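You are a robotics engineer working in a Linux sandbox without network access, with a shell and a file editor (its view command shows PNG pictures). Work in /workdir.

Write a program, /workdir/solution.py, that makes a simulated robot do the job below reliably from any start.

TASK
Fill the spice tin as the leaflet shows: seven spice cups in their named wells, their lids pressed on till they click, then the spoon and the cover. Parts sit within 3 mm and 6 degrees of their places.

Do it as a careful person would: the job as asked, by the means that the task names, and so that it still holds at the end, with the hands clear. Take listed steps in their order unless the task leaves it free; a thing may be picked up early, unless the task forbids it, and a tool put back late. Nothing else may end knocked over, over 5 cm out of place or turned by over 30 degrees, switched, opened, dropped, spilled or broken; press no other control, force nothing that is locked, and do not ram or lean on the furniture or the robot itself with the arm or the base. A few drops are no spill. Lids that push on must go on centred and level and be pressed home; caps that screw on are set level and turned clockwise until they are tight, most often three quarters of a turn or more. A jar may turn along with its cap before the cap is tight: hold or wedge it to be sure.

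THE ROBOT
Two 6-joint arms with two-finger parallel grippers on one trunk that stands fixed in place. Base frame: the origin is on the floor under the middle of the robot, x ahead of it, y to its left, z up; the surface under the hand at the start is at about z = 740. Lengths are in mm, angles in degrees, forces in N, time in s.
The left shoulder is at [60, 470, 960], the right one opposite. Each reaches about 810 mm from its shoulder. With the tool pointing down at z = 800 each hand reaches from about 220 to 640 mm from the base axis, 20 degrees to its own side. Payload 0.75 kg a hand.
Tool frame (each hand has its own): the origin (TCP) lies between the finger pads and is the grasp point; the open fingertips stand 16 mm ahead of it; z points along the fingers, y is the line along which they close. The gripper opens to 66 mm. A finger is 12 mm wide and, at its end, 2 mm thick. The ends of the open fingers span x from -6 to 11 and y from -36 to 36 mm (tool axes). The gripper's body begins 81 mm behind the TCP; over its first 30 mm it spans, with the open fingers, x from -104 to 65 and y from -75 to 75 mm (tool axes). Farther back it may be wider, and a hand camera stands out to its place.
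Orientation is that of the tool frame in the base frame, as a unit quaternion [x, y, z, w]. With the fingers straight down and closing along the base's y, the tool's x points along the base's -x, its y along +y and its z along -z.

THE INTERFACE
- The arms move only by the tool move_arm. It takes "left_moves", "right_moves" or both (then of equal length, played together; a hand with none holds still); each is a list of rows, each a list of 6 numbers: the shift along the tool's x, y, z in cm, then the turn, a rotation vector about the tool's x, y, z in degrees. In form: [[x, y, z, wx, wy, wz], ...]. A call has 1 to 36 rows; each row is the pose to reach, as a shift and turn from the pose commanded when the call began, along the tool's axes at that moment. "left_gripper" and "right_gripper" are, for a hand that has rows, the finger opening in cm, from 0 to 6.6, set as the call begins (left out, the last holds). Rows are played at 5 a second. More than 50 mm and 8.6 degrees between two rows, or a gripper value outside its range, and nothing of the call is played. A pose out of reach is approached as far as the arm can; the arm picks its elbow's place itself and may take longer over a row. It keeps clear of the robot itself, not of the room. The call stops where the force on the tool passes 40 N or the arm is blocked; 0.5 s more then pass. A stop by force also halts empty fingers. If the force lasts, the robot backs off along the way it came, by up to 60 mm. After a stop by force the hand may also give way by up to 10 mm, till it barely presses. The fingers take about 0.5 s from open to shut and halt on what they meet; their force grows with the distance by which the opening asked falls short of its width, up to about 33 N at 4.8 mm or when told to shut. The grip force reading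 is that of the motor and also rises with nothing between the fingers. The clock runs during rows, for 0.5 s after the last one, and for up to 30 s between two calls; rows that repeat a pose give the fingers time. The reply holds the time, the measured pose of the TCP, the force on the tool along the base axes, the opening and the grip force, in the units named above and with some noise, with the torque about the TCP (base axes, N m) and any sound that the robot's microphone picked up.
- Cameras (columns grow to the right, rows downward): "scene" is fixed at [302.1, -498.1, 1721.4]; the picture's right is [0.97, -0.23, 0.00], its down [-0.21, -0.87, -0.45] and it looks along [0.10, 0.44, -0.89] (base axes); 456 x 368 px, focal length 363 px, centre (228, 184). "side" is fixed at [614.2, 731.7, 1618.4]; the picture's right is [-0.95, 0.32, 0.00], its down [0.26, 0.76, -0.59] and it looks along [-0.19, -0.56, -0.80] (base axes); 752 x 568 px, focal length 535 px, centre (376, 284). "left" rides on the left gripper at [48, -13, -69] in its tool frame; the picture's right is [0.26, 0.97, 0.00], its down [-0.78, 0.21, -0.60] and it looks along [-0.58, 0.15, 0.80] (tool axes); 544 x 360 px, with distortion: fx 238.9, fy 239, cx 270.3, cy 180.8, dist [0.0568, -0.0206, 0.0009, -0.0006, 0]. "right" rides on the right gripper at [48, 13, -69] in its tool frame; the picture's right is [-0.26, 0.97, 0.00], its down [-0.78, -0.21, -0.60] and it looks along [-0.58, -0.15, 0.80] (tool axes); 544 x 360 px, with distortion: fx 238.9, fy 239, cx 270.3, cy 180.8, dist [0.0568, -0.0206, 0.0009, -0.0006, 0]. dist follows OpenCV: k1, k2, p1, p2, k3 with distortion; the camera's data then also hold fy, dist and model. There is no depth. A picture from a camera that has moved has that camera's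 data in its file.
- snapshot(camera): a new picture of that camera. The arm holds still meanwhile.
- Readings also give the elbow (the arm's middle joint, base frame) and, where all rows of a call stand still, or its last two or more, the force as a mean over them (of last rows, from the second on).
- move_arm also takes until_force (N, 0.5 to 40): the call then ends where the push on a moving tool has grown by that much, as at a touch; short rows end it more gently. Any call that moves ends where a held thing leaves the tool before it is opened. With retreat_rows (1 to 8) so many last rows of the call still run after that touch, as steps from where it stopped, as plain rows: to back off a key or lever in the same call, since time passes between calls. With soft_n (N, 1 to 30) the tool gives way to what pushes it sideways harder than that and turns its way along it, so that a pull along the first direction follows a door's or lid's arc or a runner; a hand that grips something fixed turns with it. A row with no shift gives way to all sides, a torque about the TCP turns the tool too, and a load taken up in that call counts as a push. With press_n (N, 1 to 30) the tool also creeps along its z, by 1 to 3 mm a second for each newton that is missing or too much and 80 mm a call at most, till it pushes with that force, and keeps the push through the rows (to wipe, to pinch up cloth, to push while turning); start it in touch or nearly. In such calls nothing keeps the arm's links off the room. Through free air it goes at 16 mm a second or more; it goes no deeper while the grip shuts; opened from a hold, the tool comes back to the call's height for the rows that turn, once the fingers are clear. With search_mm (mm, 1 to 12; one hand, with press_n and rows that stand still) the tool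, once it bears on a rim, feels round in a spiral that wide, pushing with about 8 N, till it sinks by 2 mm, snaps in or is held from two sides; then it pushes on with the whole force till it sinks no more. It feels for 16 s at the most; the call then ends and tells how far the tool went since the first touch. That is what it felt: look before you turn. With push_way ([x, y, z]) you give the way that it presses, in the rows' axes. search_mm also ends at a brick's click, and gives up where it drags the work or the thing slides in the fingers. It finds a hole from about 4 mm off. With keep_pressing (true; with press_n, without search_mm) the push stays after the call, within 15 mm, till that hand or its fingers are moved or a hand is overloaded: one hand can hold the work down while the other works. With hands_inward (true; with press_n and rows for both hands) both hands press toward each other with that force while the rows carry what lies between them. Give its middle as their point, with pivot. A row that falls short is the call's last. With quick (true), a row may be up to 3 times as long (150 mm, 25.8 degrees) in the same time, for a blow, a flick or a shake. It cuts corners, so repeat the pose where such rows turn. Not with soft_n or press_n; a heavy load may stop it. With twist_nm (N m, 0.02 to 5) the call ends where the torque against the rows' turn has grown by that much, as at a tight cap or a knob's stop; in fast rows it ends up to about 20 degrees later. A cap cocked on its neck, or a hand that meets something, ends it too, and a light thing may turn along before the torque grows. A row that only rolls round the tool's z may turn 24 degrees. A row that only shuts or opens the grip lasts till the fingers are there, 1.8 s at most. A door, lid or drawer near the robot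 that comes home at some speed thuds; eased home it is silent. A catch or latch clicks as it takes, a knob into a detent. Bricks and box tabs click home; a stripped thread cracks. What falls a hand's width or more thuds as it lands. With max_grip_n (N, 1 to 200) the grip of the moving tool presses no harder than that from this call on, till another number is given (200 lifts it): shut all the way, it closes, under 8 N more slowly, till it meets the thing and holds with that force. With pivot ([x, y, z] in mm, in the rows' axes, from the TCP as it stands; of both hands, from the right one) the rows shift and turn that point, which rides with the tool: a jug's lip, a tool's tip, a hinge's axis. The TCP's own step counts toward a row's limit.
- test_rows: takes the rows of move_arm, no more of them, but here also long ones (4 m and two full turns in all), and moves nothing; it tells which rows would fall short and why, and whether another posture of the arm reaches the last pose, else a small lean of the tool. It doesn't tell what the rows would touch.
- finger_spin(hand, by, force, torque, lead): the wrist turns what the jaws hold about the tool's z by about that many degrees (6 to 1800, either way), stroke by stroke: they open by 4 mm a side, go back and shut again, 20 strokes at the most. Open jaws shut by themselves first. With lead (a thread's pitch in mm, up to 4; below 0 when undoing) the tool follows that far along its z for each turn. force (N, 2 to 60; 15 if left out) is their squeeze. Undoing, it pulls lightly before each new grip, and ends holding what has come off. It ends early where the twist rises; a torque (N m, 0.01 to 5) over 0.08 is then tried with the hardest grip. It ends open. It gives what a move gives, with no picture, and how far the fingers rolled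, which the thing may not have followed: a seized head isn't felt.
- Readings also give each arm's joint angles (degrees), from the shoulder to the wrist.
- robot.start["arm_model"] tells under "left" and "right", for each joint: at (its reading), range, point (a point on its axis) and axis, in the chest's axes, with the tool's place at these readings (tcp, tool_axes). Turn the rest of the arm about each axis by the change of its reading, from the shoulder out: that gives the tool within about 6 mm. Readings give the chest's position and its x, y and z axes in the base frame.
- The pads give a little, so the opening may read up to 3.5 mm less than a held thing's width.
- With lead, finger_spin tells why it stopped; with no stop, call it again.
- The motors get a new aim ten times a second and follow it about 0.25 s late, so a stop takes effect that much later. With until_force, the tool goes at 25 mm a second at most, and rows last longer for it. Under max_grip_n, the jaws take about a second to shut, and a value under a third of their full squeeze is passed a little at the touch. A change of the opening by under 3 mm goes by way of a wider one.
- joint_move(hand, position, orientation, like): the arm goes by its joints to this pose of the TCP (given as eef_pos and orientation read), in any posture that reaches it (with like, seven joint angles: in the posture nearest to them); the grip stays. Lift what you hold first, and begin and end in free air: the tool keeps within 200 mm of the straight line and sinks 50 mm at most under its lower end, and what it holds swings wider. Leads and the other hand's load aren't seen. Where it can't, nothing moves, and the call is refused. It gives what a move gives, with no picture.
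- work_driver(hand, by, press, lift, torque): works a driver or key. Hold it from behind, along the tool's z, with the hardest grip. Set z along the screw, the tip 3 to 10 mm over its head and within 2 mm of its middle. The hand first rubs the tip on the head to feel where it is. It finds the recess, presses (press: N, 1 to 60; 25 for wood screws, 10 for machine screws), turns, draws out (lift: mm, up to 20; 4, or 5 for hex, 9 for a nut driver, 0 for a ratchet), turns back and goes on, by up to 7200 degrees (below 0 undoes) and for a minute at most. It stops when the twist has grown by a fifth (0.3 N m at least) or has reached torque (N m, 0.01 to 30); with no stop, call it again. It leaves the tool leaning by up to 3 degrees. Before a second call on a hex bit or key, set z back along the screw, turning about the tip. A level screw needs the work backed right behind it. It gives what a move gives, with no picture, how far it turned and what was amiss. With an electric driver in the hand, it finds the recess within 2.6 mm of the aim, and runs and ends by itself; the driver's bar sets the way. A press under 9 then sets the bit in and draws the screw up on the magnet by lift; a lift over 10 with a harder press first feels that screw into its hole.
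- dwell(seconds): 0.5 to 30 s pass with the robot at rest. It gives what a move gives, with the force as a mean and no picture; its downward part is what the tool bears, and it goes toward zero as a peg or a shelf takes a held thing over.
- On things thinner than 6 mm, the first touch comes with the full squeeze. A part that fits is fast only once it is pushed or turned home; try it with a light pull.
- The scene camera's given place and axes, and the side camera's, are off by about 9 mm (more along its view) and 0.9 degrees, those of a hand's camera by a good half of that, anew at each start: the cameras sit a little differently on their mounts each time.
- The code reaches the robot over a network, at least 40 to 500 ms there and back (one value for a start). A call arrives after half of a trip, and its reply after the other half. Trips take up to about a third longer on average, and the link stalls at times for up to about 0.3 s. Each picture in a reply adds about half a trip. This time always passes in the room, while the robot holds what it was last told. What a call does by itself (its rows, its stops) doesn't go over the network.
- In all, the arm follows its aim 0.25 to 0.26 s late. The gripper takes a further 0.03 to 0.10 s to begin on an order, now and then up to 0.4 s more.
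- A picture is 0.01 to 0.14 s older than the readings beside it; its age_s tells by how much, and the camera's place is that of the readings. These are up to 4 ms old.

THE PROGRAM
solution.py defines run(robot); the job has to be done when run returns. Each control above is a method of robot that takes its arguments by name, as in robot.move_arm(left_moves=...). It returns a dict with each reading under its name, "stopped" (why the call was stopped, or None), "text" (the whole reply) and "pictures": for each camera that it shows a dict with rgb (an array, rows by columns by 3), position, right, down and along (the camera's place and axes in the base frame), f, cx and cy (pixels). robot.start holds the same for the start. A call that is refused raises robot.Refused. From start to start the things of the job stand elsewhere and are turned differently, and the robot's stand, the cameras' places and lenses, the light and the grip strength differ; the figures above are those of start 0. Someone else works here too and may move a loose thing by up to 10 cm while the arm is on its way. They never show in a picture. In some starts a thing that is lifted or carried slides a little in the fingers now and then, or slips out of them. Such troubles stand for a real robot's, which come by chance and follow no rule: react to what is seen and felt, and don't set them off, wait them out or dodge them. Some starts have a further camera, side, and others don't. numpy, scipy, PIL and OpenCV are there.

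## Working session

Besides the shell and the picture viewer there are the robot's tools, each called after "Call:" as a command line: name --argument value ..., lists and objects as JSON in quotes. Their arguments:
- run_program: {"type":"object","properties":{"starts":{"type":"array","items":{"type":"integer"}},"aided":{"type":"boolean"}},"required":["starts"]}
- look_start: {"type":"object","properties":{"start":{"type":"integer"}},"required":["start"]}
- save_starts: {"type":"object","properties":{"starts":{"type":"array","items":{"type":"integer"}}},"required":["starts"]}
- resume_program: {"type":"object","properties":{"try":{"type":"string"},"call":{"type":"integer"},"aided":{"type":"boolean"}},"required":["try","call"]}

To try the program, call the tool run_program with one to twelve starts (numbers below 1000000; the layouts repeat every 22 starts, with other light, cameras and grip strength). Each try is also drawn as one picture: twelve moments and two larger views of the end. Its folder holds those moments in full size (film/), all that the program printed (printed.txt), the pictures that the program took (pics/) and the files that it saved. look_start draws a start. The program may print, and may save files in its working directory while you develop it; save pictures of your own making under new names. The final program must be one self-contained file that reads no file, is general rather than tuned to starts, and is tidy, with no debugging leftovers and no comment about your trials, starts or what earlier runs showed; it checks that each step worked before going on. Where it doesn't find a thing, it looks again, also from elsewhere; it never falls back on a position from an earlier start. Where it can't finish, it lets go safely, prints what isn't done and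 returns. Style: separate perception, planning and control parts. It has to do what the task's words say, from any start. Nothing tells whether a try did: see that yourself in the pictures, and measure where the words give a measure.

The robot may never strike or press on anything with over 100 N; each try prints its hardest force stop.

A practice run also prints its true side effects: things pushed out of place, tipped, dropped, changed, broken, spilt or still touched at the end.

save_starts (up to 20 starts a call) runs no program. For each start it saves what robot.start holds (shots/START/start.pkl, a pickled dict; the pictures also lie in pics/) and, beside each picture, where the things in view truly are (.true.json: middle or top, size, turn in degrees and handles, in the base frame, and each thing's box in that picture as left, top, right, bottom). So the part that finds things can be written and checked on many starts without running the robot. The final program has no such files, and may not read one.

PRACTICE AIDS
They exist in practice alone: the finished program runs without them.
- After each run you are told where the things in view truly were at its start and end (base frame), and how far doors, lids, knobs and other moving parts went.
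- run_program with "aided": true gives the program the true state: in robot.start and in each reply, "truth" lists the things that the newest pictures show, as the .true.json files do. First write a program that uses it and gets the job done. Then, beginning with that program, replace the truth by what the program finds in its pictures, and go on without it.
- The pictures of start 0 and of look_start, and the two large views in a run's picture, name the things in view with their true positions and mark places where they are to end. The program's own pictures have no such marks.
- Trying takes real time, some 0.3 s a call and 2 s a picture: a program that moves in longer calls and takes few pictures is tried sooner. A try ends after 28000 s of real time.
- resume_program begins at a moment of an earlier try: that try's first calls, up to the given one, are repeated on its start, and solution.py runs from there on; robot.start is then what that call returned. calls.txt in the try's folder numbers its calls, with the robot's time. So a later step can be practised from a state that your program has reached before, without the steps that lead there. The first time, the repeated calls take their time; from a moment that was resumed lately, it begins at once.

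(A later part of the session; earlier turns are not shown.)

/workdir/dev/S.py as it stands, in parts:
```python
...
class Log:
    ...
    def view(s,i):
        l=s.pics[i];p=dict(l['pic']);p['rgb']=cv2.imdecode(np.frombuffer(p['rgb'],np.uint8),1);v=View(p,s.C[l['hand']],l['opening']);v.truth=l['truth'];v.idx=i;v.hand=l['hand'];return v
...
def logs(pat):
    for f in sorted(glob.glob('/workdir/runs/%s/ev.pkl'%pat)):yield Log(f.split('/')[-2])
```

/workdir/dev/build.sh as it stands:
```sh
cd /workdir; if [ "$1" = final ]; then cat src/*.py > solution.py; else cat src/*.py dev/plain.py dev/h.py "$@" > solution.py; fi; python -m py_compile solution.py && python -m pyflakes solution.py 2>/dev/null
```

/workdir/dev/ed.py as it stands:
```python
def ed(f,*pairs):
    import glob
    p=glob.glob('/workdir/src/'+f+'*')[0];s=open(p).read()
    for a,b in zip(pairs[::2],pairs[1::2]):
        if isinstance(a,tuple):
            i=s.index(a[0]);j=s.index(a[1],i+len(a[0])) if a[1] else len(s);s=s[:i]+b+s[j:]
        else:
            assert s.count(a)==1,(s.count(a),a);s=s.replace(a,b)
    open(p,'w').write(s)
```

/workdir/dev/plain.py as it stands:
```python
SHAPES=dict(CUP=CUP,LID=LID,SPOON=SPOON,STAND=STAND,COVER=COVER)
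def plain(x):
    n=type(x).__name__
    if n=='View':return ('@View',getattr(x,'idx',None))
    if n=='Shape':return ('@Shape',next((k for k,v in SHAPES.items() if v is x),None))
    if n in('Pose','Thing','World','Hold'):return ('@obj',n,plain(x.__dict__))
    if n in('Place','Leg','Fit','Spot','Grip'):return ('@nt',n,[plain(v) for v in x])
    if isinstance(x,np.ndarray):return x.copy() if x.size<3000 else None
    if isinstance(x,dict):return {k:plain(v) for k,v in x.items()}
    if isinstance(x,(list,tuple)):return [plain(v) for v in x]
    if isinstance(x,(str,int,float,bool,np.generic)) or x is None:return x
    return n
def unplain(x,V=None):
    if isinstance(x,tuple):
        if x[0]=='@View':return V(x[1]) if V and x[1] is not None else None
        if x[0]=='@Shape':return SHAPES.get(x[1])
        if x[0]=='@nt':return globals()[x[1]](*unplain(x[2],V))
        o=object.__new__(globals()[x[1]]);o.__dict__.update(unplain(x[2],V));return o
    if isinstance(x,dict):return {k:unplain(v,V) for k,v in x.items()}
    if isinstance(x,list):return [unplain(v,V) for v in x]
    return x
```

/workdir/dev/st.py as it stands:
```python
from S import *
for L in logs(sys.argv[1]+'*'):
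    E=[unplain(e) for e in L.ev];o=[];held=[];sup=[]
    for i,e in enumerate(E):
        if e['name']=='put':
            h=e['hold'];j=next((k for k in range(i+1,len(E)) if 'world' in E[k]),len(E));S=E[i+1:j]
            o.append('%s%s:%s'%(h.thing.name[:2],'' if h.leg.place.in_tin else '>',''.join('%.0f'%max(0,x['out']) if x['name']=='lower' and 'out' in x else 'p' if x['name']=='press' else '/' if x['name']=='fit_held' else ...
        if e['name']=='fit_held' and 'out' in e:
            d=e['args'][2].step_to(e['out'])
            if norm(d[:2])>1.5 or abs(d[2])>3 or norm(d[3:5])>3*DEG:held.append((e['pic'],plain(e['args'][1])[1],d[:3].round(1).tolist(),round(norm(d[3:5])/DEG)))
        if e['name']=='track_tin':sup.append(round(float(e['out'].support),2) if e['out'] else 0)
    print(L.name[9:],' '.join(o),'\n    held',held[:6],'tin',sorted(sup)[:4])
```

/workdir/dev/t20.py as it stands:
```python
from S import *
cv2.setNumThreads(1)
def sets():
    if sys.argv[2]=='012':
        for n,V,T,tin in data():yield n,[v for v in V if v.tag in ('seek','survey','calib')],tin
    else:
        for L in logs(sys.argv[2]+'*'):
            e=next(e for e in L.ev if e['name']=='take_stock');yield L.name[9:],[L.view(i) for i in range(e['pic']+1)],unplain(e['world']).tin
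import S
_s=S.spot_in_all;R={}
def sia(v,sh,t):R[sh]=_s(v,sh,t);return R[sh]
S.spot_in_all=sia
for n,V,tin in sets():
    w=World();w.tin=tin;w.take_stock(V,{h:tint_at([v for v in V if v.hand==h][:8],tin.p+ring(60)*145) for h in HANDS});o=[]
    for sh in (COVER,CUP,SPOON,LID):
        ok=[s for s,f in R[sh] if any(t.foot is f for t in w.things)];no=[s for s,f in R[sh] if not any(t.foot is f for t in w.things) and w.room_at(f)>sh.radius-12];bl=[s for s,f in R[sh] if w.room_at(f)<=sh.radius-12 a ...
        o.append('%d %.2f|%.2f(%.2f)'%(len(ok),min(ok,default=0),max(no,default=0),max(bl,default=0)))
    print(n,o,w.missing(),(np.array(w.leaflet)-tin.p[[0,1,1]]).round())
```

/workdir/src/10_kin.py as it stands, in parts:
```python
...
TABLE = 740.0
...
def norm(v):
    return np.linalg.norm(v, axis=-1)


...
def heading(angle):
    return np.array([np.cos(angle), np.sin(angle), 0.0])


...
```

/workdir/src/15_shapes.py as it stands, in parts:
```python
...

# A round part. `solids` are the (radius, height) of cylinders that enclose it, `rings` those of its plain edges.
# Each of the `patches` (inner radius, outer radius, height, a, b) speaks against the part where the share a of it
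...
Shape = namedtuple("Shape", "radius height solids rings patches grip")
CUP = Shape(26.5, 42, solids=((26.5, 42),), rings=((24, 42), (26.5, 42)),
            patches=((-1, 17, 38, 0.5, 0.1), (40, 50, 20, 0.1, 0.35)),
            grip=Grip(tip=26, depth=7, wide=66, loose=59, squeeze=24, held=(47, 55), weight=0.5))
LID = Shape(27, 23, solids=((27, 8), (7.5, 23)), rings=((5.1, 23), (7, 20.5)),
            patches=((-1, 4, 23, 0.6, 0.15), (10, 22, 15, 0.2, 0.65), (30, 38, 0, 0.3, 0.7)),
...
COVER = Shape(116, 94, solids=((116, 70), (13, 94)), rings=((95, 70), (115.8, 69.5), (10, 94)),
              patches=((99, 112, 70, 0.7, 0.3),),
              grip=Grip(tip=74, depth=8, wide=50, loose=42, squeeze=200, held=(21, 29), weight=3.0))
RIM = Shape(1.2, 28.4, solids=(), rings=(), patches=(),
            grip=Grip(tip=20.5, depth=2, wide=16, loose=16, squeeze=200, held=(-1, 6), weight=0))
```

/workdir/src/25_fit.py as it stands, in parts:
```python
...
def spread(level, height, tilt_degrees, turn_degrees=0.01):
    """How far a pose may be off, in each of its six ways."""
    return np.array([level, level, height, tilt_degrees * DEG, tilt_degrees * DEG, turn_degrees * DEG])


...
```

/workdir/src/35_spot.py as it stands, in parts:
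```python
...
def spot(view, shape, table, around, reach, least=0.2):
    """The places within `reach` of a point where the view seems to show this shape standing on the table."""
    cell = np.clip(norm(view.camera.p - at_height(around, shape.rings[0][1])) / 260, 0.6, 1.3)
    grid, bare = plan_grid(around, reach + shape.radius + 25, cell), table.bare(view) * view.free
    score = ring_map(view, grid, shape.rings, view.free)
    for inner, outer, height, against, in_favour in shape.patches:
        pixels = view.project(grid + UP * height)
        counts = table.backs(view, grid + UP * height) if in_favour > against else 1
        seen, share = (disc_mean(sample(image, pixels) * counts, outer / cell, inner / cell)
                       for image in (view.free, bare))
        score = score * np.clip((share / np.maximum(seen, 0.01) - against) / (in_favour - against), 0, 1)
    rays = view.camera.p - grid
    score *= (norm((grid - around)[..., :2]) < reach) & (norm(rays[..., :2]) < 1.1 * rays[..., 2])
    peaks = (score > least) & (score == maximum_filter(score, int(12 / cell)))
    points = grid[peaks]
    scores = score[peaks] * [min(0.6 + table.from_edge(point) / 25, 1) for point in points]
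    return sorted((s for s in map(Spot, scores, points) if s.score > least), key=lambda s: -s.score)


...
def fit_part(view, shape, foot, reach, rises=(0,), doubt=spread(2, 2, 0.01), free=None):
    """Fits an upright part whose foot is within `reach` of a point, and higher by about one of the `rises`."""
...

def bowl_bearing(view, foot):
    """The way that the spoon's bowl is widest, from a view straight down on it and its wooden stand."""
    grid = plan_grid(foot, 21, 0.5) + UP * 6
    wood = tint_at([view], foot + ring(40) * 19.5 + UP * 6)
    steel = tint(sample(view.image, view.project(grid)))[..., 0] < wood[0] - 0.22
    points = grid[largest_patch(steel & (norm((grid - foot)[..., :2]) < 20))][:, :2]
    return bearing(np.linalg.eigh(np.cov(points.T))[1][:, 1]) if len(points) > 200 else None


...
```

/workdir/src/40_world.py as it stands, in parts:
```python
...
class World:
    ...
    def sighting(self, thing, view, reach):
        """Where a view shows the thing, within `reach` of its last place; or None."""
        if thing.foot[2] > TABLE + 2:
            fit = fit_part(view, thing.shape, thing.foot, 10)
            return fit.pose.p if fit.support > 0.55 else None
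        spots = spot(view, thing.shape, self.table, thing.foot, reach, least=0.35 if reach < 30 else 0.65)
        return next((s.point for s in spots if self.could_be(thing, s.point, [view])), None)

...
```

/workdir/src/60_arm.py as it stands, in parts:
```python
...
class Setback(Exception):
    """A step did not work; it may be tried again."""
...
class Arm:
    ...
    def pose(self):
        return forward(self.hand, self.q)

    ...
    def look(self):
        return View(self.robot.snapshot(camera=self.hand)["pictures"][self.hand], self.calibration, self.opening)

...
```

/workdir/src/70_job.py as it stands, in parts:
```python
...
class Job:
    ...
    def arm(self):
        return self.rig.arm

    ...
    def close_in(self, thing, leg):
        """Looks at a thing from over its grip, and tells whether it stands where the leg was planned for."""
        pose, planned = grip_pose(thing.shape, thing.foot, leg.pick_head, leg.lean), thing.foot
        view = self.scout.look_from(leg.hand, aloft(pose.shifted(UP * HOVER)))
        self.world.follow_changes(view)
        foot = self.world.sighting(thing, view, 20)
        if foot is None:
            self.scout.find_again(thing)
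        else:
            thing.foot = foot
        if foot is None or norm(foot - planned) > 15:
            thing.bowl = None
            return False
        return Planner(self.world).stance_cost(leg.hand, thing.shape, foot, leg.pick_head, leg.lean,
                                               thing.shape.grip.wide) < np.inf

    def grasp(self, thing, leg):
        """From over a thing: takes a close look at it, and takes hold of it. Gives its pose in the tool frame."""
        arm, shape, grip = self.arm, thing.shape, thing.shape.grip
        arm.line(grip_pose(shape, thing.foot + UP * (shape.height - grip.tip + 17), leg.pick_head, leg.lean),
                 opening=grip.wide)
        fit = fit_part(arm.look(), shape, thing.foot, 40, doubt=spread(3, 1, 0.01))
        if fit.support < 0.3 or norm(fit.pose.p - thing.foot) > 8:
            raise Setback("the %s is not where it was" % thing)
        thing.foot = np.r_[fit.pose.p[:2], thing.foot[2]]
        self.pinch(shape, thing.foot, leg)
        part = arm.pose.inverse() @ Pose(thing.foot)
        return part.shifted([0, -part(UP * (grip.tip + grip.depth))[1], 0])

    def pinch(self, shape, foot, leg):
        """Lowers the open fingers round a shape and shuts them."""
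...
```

```bash
cd /workdir/dev && python - <<'E'
from ed import ed
ed('15',("# A round part.","CUP = Shape"),
'''# A round part. `solids` are the (radius, height) of cylinders that enclose it, `rings` those of its plain edges and
# `faint_rings` those of its edges of glass. Each of the `patches` (inner radius, outer radius, height, a, b) speaks
# against the part where the share a of it looks like the table, and for it at the share b. The spoon is found by its
# stand, and measured from the stand's foot.
Shape = namedtuple("Shape", "radius height grip solids rings faint_rings patches", defaults=[()] * 4)
''',
"rings=((5.1, 23), (7, 20.5)),","rings=((5.1, 23), (7, 20.5)), faint_rings=((23, 4.5), (26.8, 7.5)),",
'''RIM = Shape(1.2, 28.4, solids=(), rings=(), patches=(),
            grip=''','''RIM = Shape(1.2, 28.4, grip=''')
ed('35',"/ 260, 0.6, 1.3)\n","/ 260, 0.6, 1.3)\n    cell *= 1.8 if shape is COVER else 1\n",
'''def bowl_bearing(''','''def pinpoint(view, shape, foot, within):
    """Just where a part stands, if that is near a point; or None."""
    fit = fit_part(view, shape._replace(rings=shape.rings + shape.faint_rings), foot, 40, doubt=spread(3, 1, 0.01))
    return np.r_[fit.pose.p[:2], foot[2]] if fit.support > 0.2 and norm(fit.pose.p - foot) < within else None


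def bowl_bearing(''')
ed('40','''        if thing.foot[2] > TABLE + 2:
            fit = fit_part(view, thing.shape, thing.foot, 10)
            return fit.pose.p if fit.support > 0.55 else None
''','')
ed('70',"foot = self.world.sighting(thing, view, 20)","foot = pinpoint(view, thing.shape, thing.foot, 20)",
("        fit = fit_part(arm.look(), shape, thing.foot, 40","        self.pinch(shape, thing.foot"),
'''        foot = pinpoint(arm.look(), shape, thing.foot, 8)
        if foot is None:
            raise Setback("the %s is not where it was" % thing)
        thing.foot = foot
''')
E
(python t20.py 0 016; python t20.py 0 018) > ../tmp/o0 &
python - <<'E'
from S import *
cv2.setNumThreads(1)
T={};F={};rng=np.random.default_rng(0);N=0
for L in logs('01[678]*'):
    for i,e in enumerate(L.ev):
        if e['name']=='grasp' and 'out' in e:
            t=unplain(e['args'][1]);sh=t.shape;s4=sh._replace(rings=sh.rings+sh.faint_rings);k=plain(sh)[1]
            for j,within in ((0,20),(1,8)):
                v=L.view(e['pic']+j);f=fit_part(v,s4,t.foot,40,doubt=spread(3,1,.01))
                T.setdefault((k,j),[]).append(round(float(f.support),2) if norm(f.pose.p-t.foot)<within else -1)
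            v=L.view(e['pic']);p=t.foot+heading(rng.uniform(0,7))*rng.uniform(42,100);f=fit_part(v,s4,p,40,doubt=spread(3,1,.01));N+=1
            if norm(f.pose.p-p)<20:F.setdefault(k,[]).append(round(float(f.support),2))
print({k:sorted(v)[:4] for k,v in T.items()});print(N,{k:sorted(v) for k,v in F.items()})
E
wait; cat ../tmp/o0
```

```text
{('CUP', 0): [0.88, 0.89, 0.89, 0.91], ('CUP', 1): [0.59, 0.63, 0.65, 0.67], ('LID', 0): [0.39, 0.42, 0.42, 0.44], ('LID', 1): [0.4, 0.41, 0.44, 0.45], ('SPOON', 0): [1.0, 1.0, 1.0, 1.0], ('SPOON', 1): [0.92, 1.0, 1.0, 1.0], ('COVER', 0): [0.78, 0.85, 0.94, 0.94], ('COVER', 1): [0.83, 0.85, 0.86, 0.87]}
347 {'CUP': [0.09, 0.11, 0.12, 0.12, 0.16, 0.16, 0.17, 0.17, 0.21, 0.21, 0.24, 0.25, 0.28, 0.29, 0.31, 0.34, 0.34, 0.38, 0.41, 0.43, 0.5, 0.7, 0.96, 0.99, 1.0, 1.0, 1.0, 1.0], 'LID': [0.06, 0.13, 0.17, 0.18, 0.19, 0.23, 0.34, 0.39, 0.44, 0.68, 0.78], 'SPOON': [0.1, 0.15, 0.27]}
1 ['1 1.04|0.15(1.04)', '9 0.66|0.32(1.07)', '1 1.25|0.16(1.25)', '7 0.66|0.29(1.06)'] [] [ 180. -132.  300.]
10 ['1 0.93|0.16(0.93)', '9 0.53|0.40(0.92)', '1 0.95|0.47(0.95)', '6 0.74|0.32(1.01)'] ['lid'] [ 164. -196.  228.]
2 ['1 1.02|0.00(1.02)', '9 0.77|0.31(0.98)', '1 1.03|0.15(1.03)', '7 0.82|0.28(1.01)'] [] [ 156. -196.  228.]
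3 ['1 0.72|0.19(0.72)', '9 0.62|0.41(1.05)', '1 1.03|0.26(1.03)', '7 0.67|0.30(1.00)'] [] [212. -92. 324.]
4 ['1 0.96|0.00(0.96)', '9 0.76|0.29(1.07)', '1 1.26|0.22(1.26)', '7 0.54|0.31(1.07)'] [] [ 172. -244.  180.]
5 ['1 0.90|0.25(0.90)', '9 0.78|0.30(1.20)', '1 1.09|0.20(1.09)', '7 0.77|0.28(1.03)'] [] [ 188. -260.  164.]
6 ['1 0.98|0.20(0.98)', '9 0.66|0.40(1.19)', '1 1.07|0.09(1.07)', '7 0.60|0.23(1.05)'] [] [ 164. -244.  180.]
8 ['1 0.94|0.00(0.94)', '9 0.65|0.29(1.00)', '1 1.20|0.15(1.20)', '7 0.70|0.28(0.98)'] [] [ 180. -100.  324.]
121 ['1 0.94|0.00(0.94)', '9 0.70|0.34(1.06)', '1 1.00|0.07(1.00)', '7 0.71|0.20(1.05)'] [] [ 204. -236.  188.]
122 ['1 0.77|0.00(0.77)', '9 0.68|0.37(1.13)', '1 1.10|0.31(1.10)', '7 0.74|0.28(1.08)'] [] [ 204. -180.  244.]
123 ['1 0.95|0.00(0.95)', '9 0.71|0.34(1.03)', '1 1.06|0.11(1.06)', '7 0.59|0.30(1.05)'] [] [ 188. -292.  124.]
124 ['1 1.01|0.16(1.01)', '9 0.65|0.35(0.97)', '1 0.99|0.15(0.99)', '7 0.62|0.27(1.04)'] [] [ 188. -124.  292.]
127 ['1 0.90|0.00(0.90)', '8 0.65|0.37(1.00)', '1 1.09|0.28(1.09)', '7 0.50|0.30(1.01)'] ['cardamom'] [ 212. -220.  196.]
129 ['1 0.88|0.00(0.88)', '9 0.65|0.38(1.00)', '1 1.00|0.18(1.00)', '7 0.65|0.35(1.02)'] [] [ 172. -196.  228.]
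```

```bash
cd /workdir/dev && python - <<'E'
from ed import ed
ed('35',"fit.support > 0.2 and norm","fit.support > 0.3 and norm")
E
sh build.sh; python st.py 018 | cut -c1-200
```

```text
121 ga:1 ca:2 ch:2 tu:1 ma:1 co:2 mu:2 li:0p li:0p li:1p li:1pp li:0pp li:7pppppp/3pppppp li:2pp sp:1 co:3 
    held [] tin [0, 0.57, 0.62, 0.63]
122 ga:4p4 ca:4p4 ch:4p3 tu:1 ma:4p4 co:5p5 mu:5p5 li:1p li:1pp li:2p li:2pp li:0p li:2p li:2p sp:0 co:2 
    held [(30, 'CUP', [-2.5, -1.3, 3.1], 0), (34, 'CUP', [1.8, -2.6, 3.5], 0), (38, 'CUP', [-0.4, -2.7, 3.4], 1), (42, 'CUP', [0.7, 1.4, -5.7], 1), (46, 'CUP', [-1.8, -2.5, 3.2], 0), (50, 'CUP', [2.3,
123 ga:2 ca:1 ch:1 tu:2 ma:2 co:2 mu:2 li:2p li:1p li:1p li:1p li:2p li:3pp li:3p sp:0 co:3 
    held [] tin [0.59, 0.63, 0.63, 0.64]
124 ga:1 ca:5p4 ch>:3 ch: ch:2 tu: tu:5p4 ma:0 co:1 mu:4p4 li:2p li:2p li:3p li:0p li:1pp li:3pp li:1p sp:1 co:2 
    held [(30, 'CUP', [-0.7, -2.9, -2.8], 1), (34, 'CUP', [1.5, -0.6, 3.5], 1), (38, 'CUP', [0.9, -1.9, 2.9], 1), (55, 'CUP', [1.0, 0.6, 4.1], 1), (67, 'CUP', [1.0, -1.3, 2.5], 0), (71, 'LID', [0.5, -
127 ga:2 ca:2 ch:2 tu:1 ma:8p0 co:3 mu:2 li:2p li:1p li:3p li:1p li:0p li:0p li:1pp sp:0 co:1 
    held [(58, 'CUP', [-1.0, 0.4, 3.1], 1), (74, 'CUP', [-1.4, 1.1, 2.2], 1)] tin [0.64, 0.64, 0.65, 0.67]
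129 ga:1 ca:1 ch: ch:3 tu:2 ma:2 co:1 mu:1 li:1pp li:3p li:2p li:0pp li:1p li:2p li:2pp sp:1 co:2 
    held [(87, 'LID', [2.6, 0.8, -0.0], 0)] tin [0.6, 0.6, 0.62, 0.63]
```

Call:
run_program --starts '[139,147,148,152,153,154,155,157]'

```text
start 139: the program ran to its end; ended at 741 s after 394 calls; force stops 0; side effects: none; picture: runs/019_start139/film.png
truly, at the start (base frame, mm): spice tin middle [438.0, 40.0, 760.0], turned -90.0 degrees; garam masala cup middle [271.0, 349.0, 761.0], turned 134.0 degrees; turmeric cup middle [608.0, 425.0, 761.0], turned 95.0 degrees; chilli cup middle [234.0, 200.0, 761.0], turned -130.0 degrees; cardamom cup middle [418.0, 367.0, 761.0], turned -107.0 degrees; mustard cup middle [679.0, 322.0, 761.0], turned 26.0 degrees; coriander cup middle [546.0, 222.0, 761.0], turned -130.0 degrees; mace cup middle [471.0, 475.0, 761.0], turned -128.0 degrees; spice spoon middle [360.0, -118.0, 774.0], turned -85.0 degrees; tin cover middle [450.0, -260.0, 787.0], turned -90.0 degrees; cup lid middle [324.0, 226.0, 751.0], turned 170.0 degrees; cup lid middle [241.0, 61.0, 751.0], turned -77.0 degrees; cup lid middle [242.0, -58.0, 751.0], turned 41.0 degrees; cup lid middle [260.0, -140.0, 751.0], turned -90.0 degrees; cup lid middle [276.0, -276.0, 751.0], turned -92.0 degrees; cup lid middle [476.0, -460.0, 751.0], turned -119.0 degrees
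truly, at the end (base frame, mm): spice tin middle [439.0, 39.0, 760.0], turned -90.0 degrees; garam masala cup middle [437.0, 39.0, 765.0], turned -175.0 degrees; turmeric cup middle [440.0, -30.0, 765.0], turned 35.0 degrees; chilli cup middle [496.0, 5.0, 765.0], turned -48.0 degrees; cardamom cup middle [498.0, 72.0, 765.0], turned -103.0 degrees; mustard cup middle [439.0, 107.0, 765.0], turned -23.0 degrees; coriander cup middle [381.0, 73.0, 765.0], turned -149.0 degrees; mace cup middle [379.0, 4.0, 765.0], turned -153.0 degrees; spice spoon middle [349.0, 39.0, 786.0], turned -91.0 degrees; tin cover middle [439.0, 38.0, 801.0], turned -101.0 degrees; cup lid middle [498.0, 72.0, 793.0], turned -135.0 degrees; cup lid middle [381.0, 73.0, 793.0], turned -57.0 degrees; cup lid middle [439.0, 107.0, 793.0], turned 85.0 degrees; cup lid middle [440.0, -30.0, 793.0], turned 162.0 degrees; cup lid middle [379.0, 4.0, 793.0], turned -112.0 degrees; cup lid middle [496.0, 5.0, 793.0], turned -124.0 degrees
The tin is filled and covered.

start 147: the program ran to its end; ended at 1045 s after 575 calls; force stops 0; side effects: none; picture: runs/019_start147/film.png
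truly, at the start (base frame, mm): spice tin middle [513.0, -5.0, 760.0], turned -95.0 degrees; garam masala cup middle [329.0, 39.0, 761.0], turned 82.0 degrees; turmeric cup middle [440.0, 366.0, 761.0], turned 106.0 degrees; chilli cup middle [581.0, 192.0, 761.0], turned -174.0 degrees; cardamom cup middle [431.0, 504.0, 761.0], turned 85.0 degrees; mustard cup middle [376.0, 189.0, 761.0], turned -81.0 degrees; coriander cup middle [654.0, 403.0, 761.0], turned 15.0 degrees; mace cup middle [331.0, 307.0, 761.0], turned 46.0 degrees; spice spoon middle [384.0, -171.0, 774.0], turned -95.0 degrees; tin cover middle [598.0, -423.0, 787.0], turned -79.0 degrees; cup lid middle [286.0, 138.0, 751.0], turned -88.0 degrees; cup lid middle [298.0, -39.0, 751.0], turned 96.0 degrees; cup lid middle [583.0, -178.0, 751.0], turned -178.0 degrees; cup lid middle [291.0, -200.0, 751.0], turned -78.0 degrees; cup lid middle [336.0, -279.0, 751.0], turned 179.0 degrees; cup lid middle [334.0, -406.0, 751.0], turned 156.0 degrees
truly, at the end (base frame, mm): spice tin middle [515.0, -7.0, 760.0], turned -94.0 degrees; garam masala cup middle [515.0, -8.0, 765.0], turned 120.0 degrees; turmeric cup middle [510.0, -74.0, 765.0], turned 126.0 degrees; chilli cup middle [572.0, -45.0, 765.0], turned -157.0 degrees; cardamom cup middle [576.0, 21.0, 765.0], turned 75.0 degrees; mustard cup middle [520.0, 60.0, 765.0], turned -13.0 degrees; coriander cup middle [458.0, 31.0, 765.0], turned -32.0 degrees; mace cup middle [454.0, -36.0, 765.0], turned 98.0 degrees; spice spoon middle [427.0, -1.0, 786.0], turned -95.0 degrees; tin cover middle [516.0, -7.0, 801.0], turned -63.0 degrees; cup lid middle [576.0, 21.0, 793.0], turned -19.0 degrees; cup lid middle [520.0, 60.0, 793.0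], turned 131.0 degrees; cup lid middle [454.0, -36.0, 793.0], turned -159.0 degrees; cup lid middle [515.0, -8.0, 793.0], turned -141.0 degrees; cup lid middle [572.0, -45.0, 793.0], turned 125.0 degrees; cup lid middle [458.0, 31.0, 793.0], turned 129.0 degrees
Setback: the garam masala cup is not where it was.
Setback: the move stopped: stopped in row 8 (left hand): the held thing left the tool; the commanded pose is now the measured one.
Setback: the move stopped: stopped in row 9 (left hand): the held thing left the tool; the commanded pose is now the measured one.
The tin is filled and covered.

start 148: the program ran to its end; ended at 599 s after 405 calls; force stops 0; side effects: none; picture: runs/019_start148/film.png
truly, at the start (base frame, mm): spice tin middle [504.0, 7.0, 760.0], turned -87.0 degrees; garam masala cup middle [381.0, 485.0, 761.0], turned 153.0 degrees; turmeric cup middle [576.0, 192.0, 761.0], turned 165.0 degrees; chilli cup middle [348.0, 403.0, 761.0], turned -8.0 degrees; cardamom cup middle [682.0, 356.0, 761.0], turned 168.0 degrees; mustard cup middle [508.0, 376.0, 761.0], turned -179.0 degrees; coriander cup middle [587.0, 436.0, 761.0], turned 5.0 degrees; mace cup middle [342.0, 261.0, 761.0], turned -5.0 degrees; spice spoon middle [432.0, -155.0, 774.0], turned -80.0 degrees; tin cover middle [500.0, -310.0, 787.0], turned -90.0 degrees; cup lid middle [326.0, 107.0, 751.0], turned -97.0 degrees; cup lid middle [294.0, 24.0, 751.0], turned 179.0 degrees; cup lid middle [299.0, -102.0, 751.0], turned 75.0 degrees; cup lid middle [292.0, -182.0, 751.0], turned -86.0 degrees; cup lid middle [296.0, -281.0, 751.0], turned 122.0 degrees; cup lid middle [298.0, -397.0, 751.0], turned -125.0 degrees
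truly, at the end (base frame, mm): spice tin middle [505.0, 7.0, 760.0], turned -87.0 degrees; garam masala cup middle [505.0, 7.0, 765.0], turned 159.0 degrees; turmeric cup middle [509.0, -61.0, 765.0], turned 174.0 degrees; chilli cup middle [566.0, -23.0, 765.0], turned 14.0 degrees; cardamom cup middle [561.0, 43.0, 765.0], turned 153.0 degrees; mustard cup middle [500.0, 74.0, 765.0], turned 175.0 degrees; coriander cup middle [444.0, 36.0, 765.0], turned -10.0 degrees; mace cup middle [449.0, -30.0, 765.0], turned 11.0 degrees; spice spoon middle [417.0, 1.0, 786.0], turned -86.0 degrees; tin cover middle [506.0, 8.0, 801.0], turned -100.0 degrees; cup lid middle [500.0, 74.0, 793.0], turned -43.0 degrees; cup lid middle [444.0, 36.0, 793.0], turned -138.0 degrees; cup lid middle [561.0, 43.0, 793.0], turned 108.0 degrees; cup lid middle [566.0, -23.0, 793.0], turned -136.0 degrees; cup lid middle [449.0, -30.0, 793.0], turned 78.0 degrees; cup lid middle [509.0, -61.0, 793.0], turned -173.0 degrees
Setback: the cardamom cup is not where it was.
The tin is filled and covered.

start 152: the program ran to its end; ended at 662 s after 416 calls; force stops 0; side effects: none; picture: runs/019_start152/film.png
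truly, at the start (base frame, mm): spice tin middle [486.0, -2.0, 760.0], turned -86.0 degrees; garam masala cup middle [447.0, 262.0, 761.0], turned 93.0 degrees; turmeric cup middle [543.0, 458.0, 761.0], turned -164.0 degrees; chilli cup middle [304.0, 107.0, 761.0], turned 130.0 degrees; cardamom cup middle [642.0, 304.0, 761.0], turned 171.0 degrees; mustard cup middle [472.0, 365.0, 761.0], turned 163.0 degrees; coriander cup middle [557.0, 371.0, 761.0], turned -160.0 degrees; mace cup middle [378.0, 393.0, 761.0], turned 179.0 degrees; spice spoon middle [374.0, -206.0, 774.0], turned -108.0 degrees; tin cover middle [533.0, -277.0, 787.0], turned -92.0 degrees; cup lid middle [303.0, 5.0, 751.0], turned -176.0 degrees; cup lid middle [306.0, 294.0, 751.0], turned -112.0 degrees; cup lid middle [303.0, -97.0, 751.0], turned -7.0 degrees; cup lid middle [295.0, -186.0, 751.0], turned 163.0 degrees; cup lid middle [299.0, -277.0, 751.0], turned -77.0 degrees; cup lid middle [360.0, -374.0, 751.0], turned 159.0 degrees
truly, at the end (base frame, mm): spice tin middle [487.0, -2.0, 760.0], turned -86.0 degrees; garam masala cup middle [487.0, -1.0, 765.0], turned 108.0 degrees; turmeric cup middle [492.0, -69.0, 765.0], turned -165.0 degrees; chilli cup middle [548.0, -31.0, 765.0], turned 104.0 degrees; cardamom cup middle [543.0, 35.0, 765.0], turned 162.0 degrees; mustard cup middle [482.0, 65.0, 765.0], turned 164.0 degrees; coriander cup middle [424.0, 28.0, 765.0], turned -131.0 degrees; mace cup middle [431.0, -39.0, 765.0], turned 176.0 degrees; spice spoon middle [398.0, -8.0, 786.0], turned -86.0 degrees; tin cover middle [487.0, -2.0, 801.0], turned -92.0 degrees; cup lid middle [482.0, 65.0, 793.0], turned -140.0 degrees; cup lid middle [543.0, 35.0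, 793.0], turned -52.0 degrees; cup lid middle [431.0, -39.0, 793.0], turned -56.0 degrees; cup lid middle [548.0, -31.0, 793.0], turned 114.0 degrees; cup lid middle [487.0, -1.0, 793.0], turned -123.0 degrees; cup lid middle [424.0, 28.0, 793.0], turned 129.0 degrees
Setback: the move stopped: stopped in row 10 (left hand): the held thing left the tool; the commanded pose is now the measured one.
The tin is filled and covered.

start 153: the program ran to its end; ended at 655 s after 398 calls; force stops 0; side effects: none; picture: runs/019_start153/film.png
truly, at the start (base frame, mm): spice tin middle [440.0, 103.0, 760.0], turned -90.0 degrees; garam masala cup middle [553.0, 289.0, 761.0], turned -92.0 degrees; turmeric cup middle [507.0, 569.0, 761.0], turned -59.0 degrees; chilli cup middle [401.0, 406.0, 761.0], turned 126.0 degrees; cardamom cup middle [372.0, 605.0, 761.0], turned 100.0 degrees; mustard cup middle [663.0, 390.0, 761.0], turned 47.0 degrees; coriander cup middle [265.0, 227.0, 761.0], turned 8.0 degrees; mace cup middle [255.0, 357.0, 761.0], turned 174.0 degrees; spice spoon middle [399.0, -54.0, 774.0], turned -99.0 degrees; tin cover middle [491.0, -238.0, 787.0], turned -91.0 degrees; cup lid middle [317.0, 437.0, 751.0], turned -5.0 degrees; cup lid middle [260.0, 86.0, 751.0], turned 139.0 degrees; cup lid middle [253.0, -15.0, 751.0], turned -88.0 degrees; cup lid middle [261.0, -90.0, 751.0], turned -92.0 degrees; cup lid middle [299.0, -192.0, 751.0], turned 165.0 degrees; cup lid middle [462.0, -434.0, 751.0], turned 118.0 degrees
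truly, at the end (base frame, mm): spice tin middle [441.0, 102.0, 760.0], turned -90.0 degrees; garam masala cup middle [442.0, 101.0, 765.0], turned -116.0 degrees; turmeric cup middle [441.0, 35.0, 765.0], turned -120.0 degrees; chilli cup middle [500.0, 67.0, 765.0], turned 149.0 degrees; cardamom cup middle [501.0, 136.0, 765.0], turned 47.0 degrees; mustard cup middle [441.0, 171.0, 765.0], turned -3.0 degrees; coriander cup middle [382.0, 135.0, 765.0], turned 77.0 degrees; mace cup middle [383.0, 67.0, 765.0], turned 179.0 degrees; spice spoon middle [352.0, 102.0, 786.0], turned -89.0 degrees; tin cover middle [441.0, 103.0, 801.0], turned -98.0 degrees; cup lid middle [442.0, 101.0, 793.0], turned -7.0 degrees; cup lid middle [500.0, 67.0, 793.0], turned -152.0 degrees; cup lid middle [501.0, 136.0, 793.0], turned -15.0 degrees; cup lid middle [441.0, 171.0, 793.0], turned -66.0 degrees; cup lid middle [383.0, 67.0, 793.0], turned 133.0 degrees; cup lid middle [441.0, 35.0, 793.0], turned 119.0 degrees
The tin is filled and covered.

start 154: the program ran to its end; ended at 669 s after 433 calls; force stops 0; side effects: none; picture: runs/019_start154/film.png
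truly, at the start (base frame, mm): spice tin middle [560.0, 84.0, 760.0], turned -90.0 degrees; garam masala cup middle [573.0, 494.0, 761.0], turned 113.0 degrees; turmeric cup middle [476.0, 548.0, 761.0], turned -6.0 degrees; chilli cup middle [351.0, 309.0, 761.0], turned 8.0 degrees; cardamom cup middle [755.0, 382.0, 761.0], turned -100.0 degrees; mustard cup middle [422.0, 469.0, 761.0], turned -3.0 degrees; coriander cup middle [608.0, 280.0, 761.0], turned -20.0 degrees; mace cup middle [513.0, 387.0, 761.0], turned 93.0 degrees; spice spoon middle [438.0, -70.0, 774.0], turned -90.0 degrees; tin cover middle [550.0, -210.0, 787.0], turned -90.0 degrees; cup lid middle [354.0, 202.0, 751.0], turned 163.0 degrees; cup lid middle [331.0, 451.0, 751.0], turned -104.0 degrees; cup lid middle [363.0, 28.0, 751.0], turned -63.0 degrees; cup lid middle [365.0, -68.0, 751.0], turned -81.0 degrees; cup lid middle [351.0, -223.0, 751.0], turned -105.0 degrees; cup lid middle [304.0, -373.0, 751.0], turned 114.0 degrees
truly, at the end (base frame, mm): spice tin middle [563.0, 83.0, 760.0], turned -91.0 degrees; garam masala cup middle [563.0, 82.0, 765.0], turned 102.0 degrees; turmeric cup middle [562.0, 14.0, 765.0], turned -4.0 degrees; chilli cup middle [622.0, 47.0, 765.0], turned 36.0 degrees; cardamom cup middle [621.0, 115.0, 765.0], turned -143.0 degrees; mustard cup middle [565.0, 150.0, 765.0], turned -39.0 degrees; coriander cup middle [505.0, 117.0, 765.0], turned -51.0 degrees; mace cup middle [504.0, 49.0, 765.0], turned 113.0 degrees; spice spoon middle [474.0, 85.0, 786.0], turned -91.0 degrees; tin cover middle [563.0, 82.0, 801.0], turned -106.0 degrees; cup lid middle [563.0, 82.0, 793.0], turned -138.0 degrees; cup lid middle [621.0, 115.0, 793.0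], turned -72.0 degrees; cup lid middle [505.0, 117.0, 793.0], turned -33.0 degrees; cup lid middle [565.0, 150.0, 793.0], turned -59.0 degrees; cup lid middle [562.0, 14.0, 793.0], turned -144.0 degrees; cup lid middle [622.0, 47.0, 793.0], turned 153.0 degrees
Setback: the mustard cup is not where it was.
The tin is filled and covered.

start 155: the program ran to its end; ended at 757 s after 420 calls; force stops 0; side effects: none; picture: runs/019_start155/film.png
truly, at the start (base frame, mm): spice tin middle [557.0, 55.0, 760.0], turned -97.0 degrees; garam masala cup middle [373.0, 478.0, 761.0], turned -61.0 degrees; turmeric cup middle [670.0, 425.0, 761.0], turned -24.0 degrees; chilli cup middle [365.0, 173.0, 761.0], turned -69.0 degrees; cardamom cup middle [525.0, 531.0, 761.0], turned -149.0 degrees; mustard cup middle [464.0, 346.0, 761.0], turned 127.0 degrees; coriander cup middle [417.0, 259.0, 761.0], turned 108.0 degrees; mace cup middle [464.0, 441.0, 761.0], turned -119.0 degrees; spice spoon middle [437.0, -117.0, 774.0], turned -95.0 degrees; tin cover middle [603.0, -228.0, 787.0], turned -90.0 degrees; cup lid middle [335.0, 347.0, 751.0], turned -112.0 degrees; cup lid middle [360.0, 44.0, 751.0], turned -12.0 degrees; cup lid middle [353.0, -57.0, 751.0], turned -41.0 degrees; cup lid middle [438.0, -231.0, 751.0], turned -169.0 degrees; cup lid middle [481.0, -411.0, 751.0], turned 117.0 degrees; cup lid middle [358.0, -290.0, 751.0], turned 2.0 degrees
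truly, at the end (base frame, mm): spice tin middle [560.0, 52.0, 760.0], turned -96.0 degrees; garam masala cup middle [560.0, 53.0, 765.0], turned -42.0 degrees; turmeric cup middle [553.0, -15.0, 765.0], turned -39.0 degrees; chilli cup middle [614.0, 11.0, 765.0], turned -28.0 degrees; cardamom cup middle [623.0, 79.0, 765.0], turned -168.0 degrees; mustard cup middle [567.0, 119.0, 765.0], turned 122.0 degrees; coriander cup middle [506.0, 92.0, 765.0], turned 127.0 degrees; mace cup middle [497.0, 24.0, 765.0], turned -106.0 degrees; spice spoon middle [470.0, 62.0, 786.0], turned -96.0 degrees; tin cover middle [559.0, 52.0, 801.0], turned -97.0 degrees; cup lid middle [623.0, 79.0, 793.0], turned -57.0 degrees; cup lid middle [506.0, 92.0, 793.0], turned 20.0 degrees; cup lid middle [567.0, 119.0, 793.0], turned -15.0 degrees; cup lid middle [614.0, 11.0, 793.0], turned -112.0 degrees; cup lid middle [553.0, -15.0, 793.0], turned 104.0 degrees; cup lid middle [497.0, 24.0, 793.0], turned -40.0 degrees
The tin is filled and covered.

start 157: the program ran to its end; ended at 656 s after 409 calls; force stops 0; side effects: none; picture: runs/019_start157/film.png
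truly, at the start (base frame, mm): spice tin middle [432.0, 56.0, 760.0], turned -96.0 degrees; garam masala cup middle [411.0, 367.0, 761.0], turned 149.0 degrees; turmeric cup middle [525.0, 517.0, 761.0], turned -149.0 degrees; chilli cup middle [285.0, 265.0, 761.0], turned 150.0 degrees; cardamom cup middle [239.0, 384.0, 761.0], turned 103.0 degrees; mustard cup middle [323.0, 394.0, 761.0], turned 22.0 degrees; coriander cup middle [517.0, 402.0, 761.0], turned -82.0 degrees; mace cup middle [403.0, 501.0, 761.0], turned 156.0 degrees; spice spoon middle [335.0, -152.0, 774.0], turned -90.0 degrees; tin cover middle [485.0, -269.0, 787.0], turned -93.0 degrees; cup lid middle [249.0, 141.0, 751.0], turned -30.0 degrees; cup lid middle [251.0, 49.0, 751.0], turned -68.0 degrees; cup lid middle [242.0, -51.0, 751.0], turned -86.0 degrees; cup lid middle [263.0, -146.0, 751.0], turned -88.0 degrees; cup lid middle [259.0, -268.0, 751.0], turned 157.0 degrees; cup lid middle [246.0, -423.0, 751.0], turned 5.0 degrees
truly, at the end (base frame, mm): spice tin middle [436.0, 52.0, 760.0], turned -96.0 degrees; garam masala cup middle [435.0, 51.0, 765.0], turned -174.0 degrees; turmeric cup middle [427.0, -15.0, 765.0], turned 153.0 degrees; chilli cup middle [490.0, 12.0, 765.0], turned -147.0 degrees; cardamom cup middle [498.0, 79.0, 765.0], turned 155.0 degrees; mustard cup middle [444.0, 118.0, 765.0], turned 31.0 degrees; coriander cup middle [381.0, 93.0, 765.0], turned -106.0 degrees; mace cup middle [374.0, 25.0, 765.0], turned 127.0 degrees; spice spoon middle [348.0, 61.0, 786.0], turned -97.0 degrees; tin cover middle [436.0, 52.0, 801.0], turned -100.0 degrees; cup lid middle [381.0, 93.0, 793.0], turned -2.0 degrees; cup lid middle [498.0, 79.0, 793.0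], turned -2.0 degrees; cup lid middle [444.0, 118.0, 793.0], turned -46.0 degrees; cup lid middle [374.0, 25.0, 793.0], turned -175.0 degrees; cup lid middle [427.0, -15.0, 793.0], turned 102.0 degrees; cup lid middle [490.0, 12.0, 793.0], turned -59.0 degrees
The tin is filled and covered.
```

```bash
cd /workdir; ls; ls src runs | head -80; wc -l src/*
```

```text
__pycache__
dev
pics
runs
shots
solution.py
src
start0
tmp
runs:
003_start0
004_start3
004_start7
005_start7
006_start0
006_start5
006_start7
007_start7
008_start7
009_start7
010_start7
011_start9
012_start0
012_start10
012_start11
012_start15
012_start2
012_start31
012_start5
012_start8
013_start0
013_start11
013_start5
014_start0
015_start0
015_start5
015_start8
016_start1
016_start10
016_start2
016_start3
016_start4
016_start5
016_start6
016_start8
017_start10
017_start18
017_start2
017_start5
017_start8
017_start9
018_start117
018_start121
018_start122
018_start123
018_start124
018_start125
018_start126
018_start127
018_start129
018_start130
019_start139
019_start147
019_start148
019_start152
019_start153
019_start154
019_start155
019_start157

src:
00_head.py
10_kin.py
15_shapes.py
20_view.py
25_fit.py
30_tin.py
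35_spot.py
40_world.py
50_paths.py
55_plan.py
60_arm.py
65_scout.py
70_job.py
   15 src/00_head.py
  153 src/10_kin.py
   86 src/15_shapes.py
   81 src/20_view.py
  123 src/25_fit.py
  142 src/30_tin.py
  146 src/35_spot.py
  126 src/40_world.py
  112 src/50_paths.py
  251 src/55_plan.py
  152 src/60_arm.py
  124 src/65_scout.py
  274 src/70_job.py
 1785 total
```

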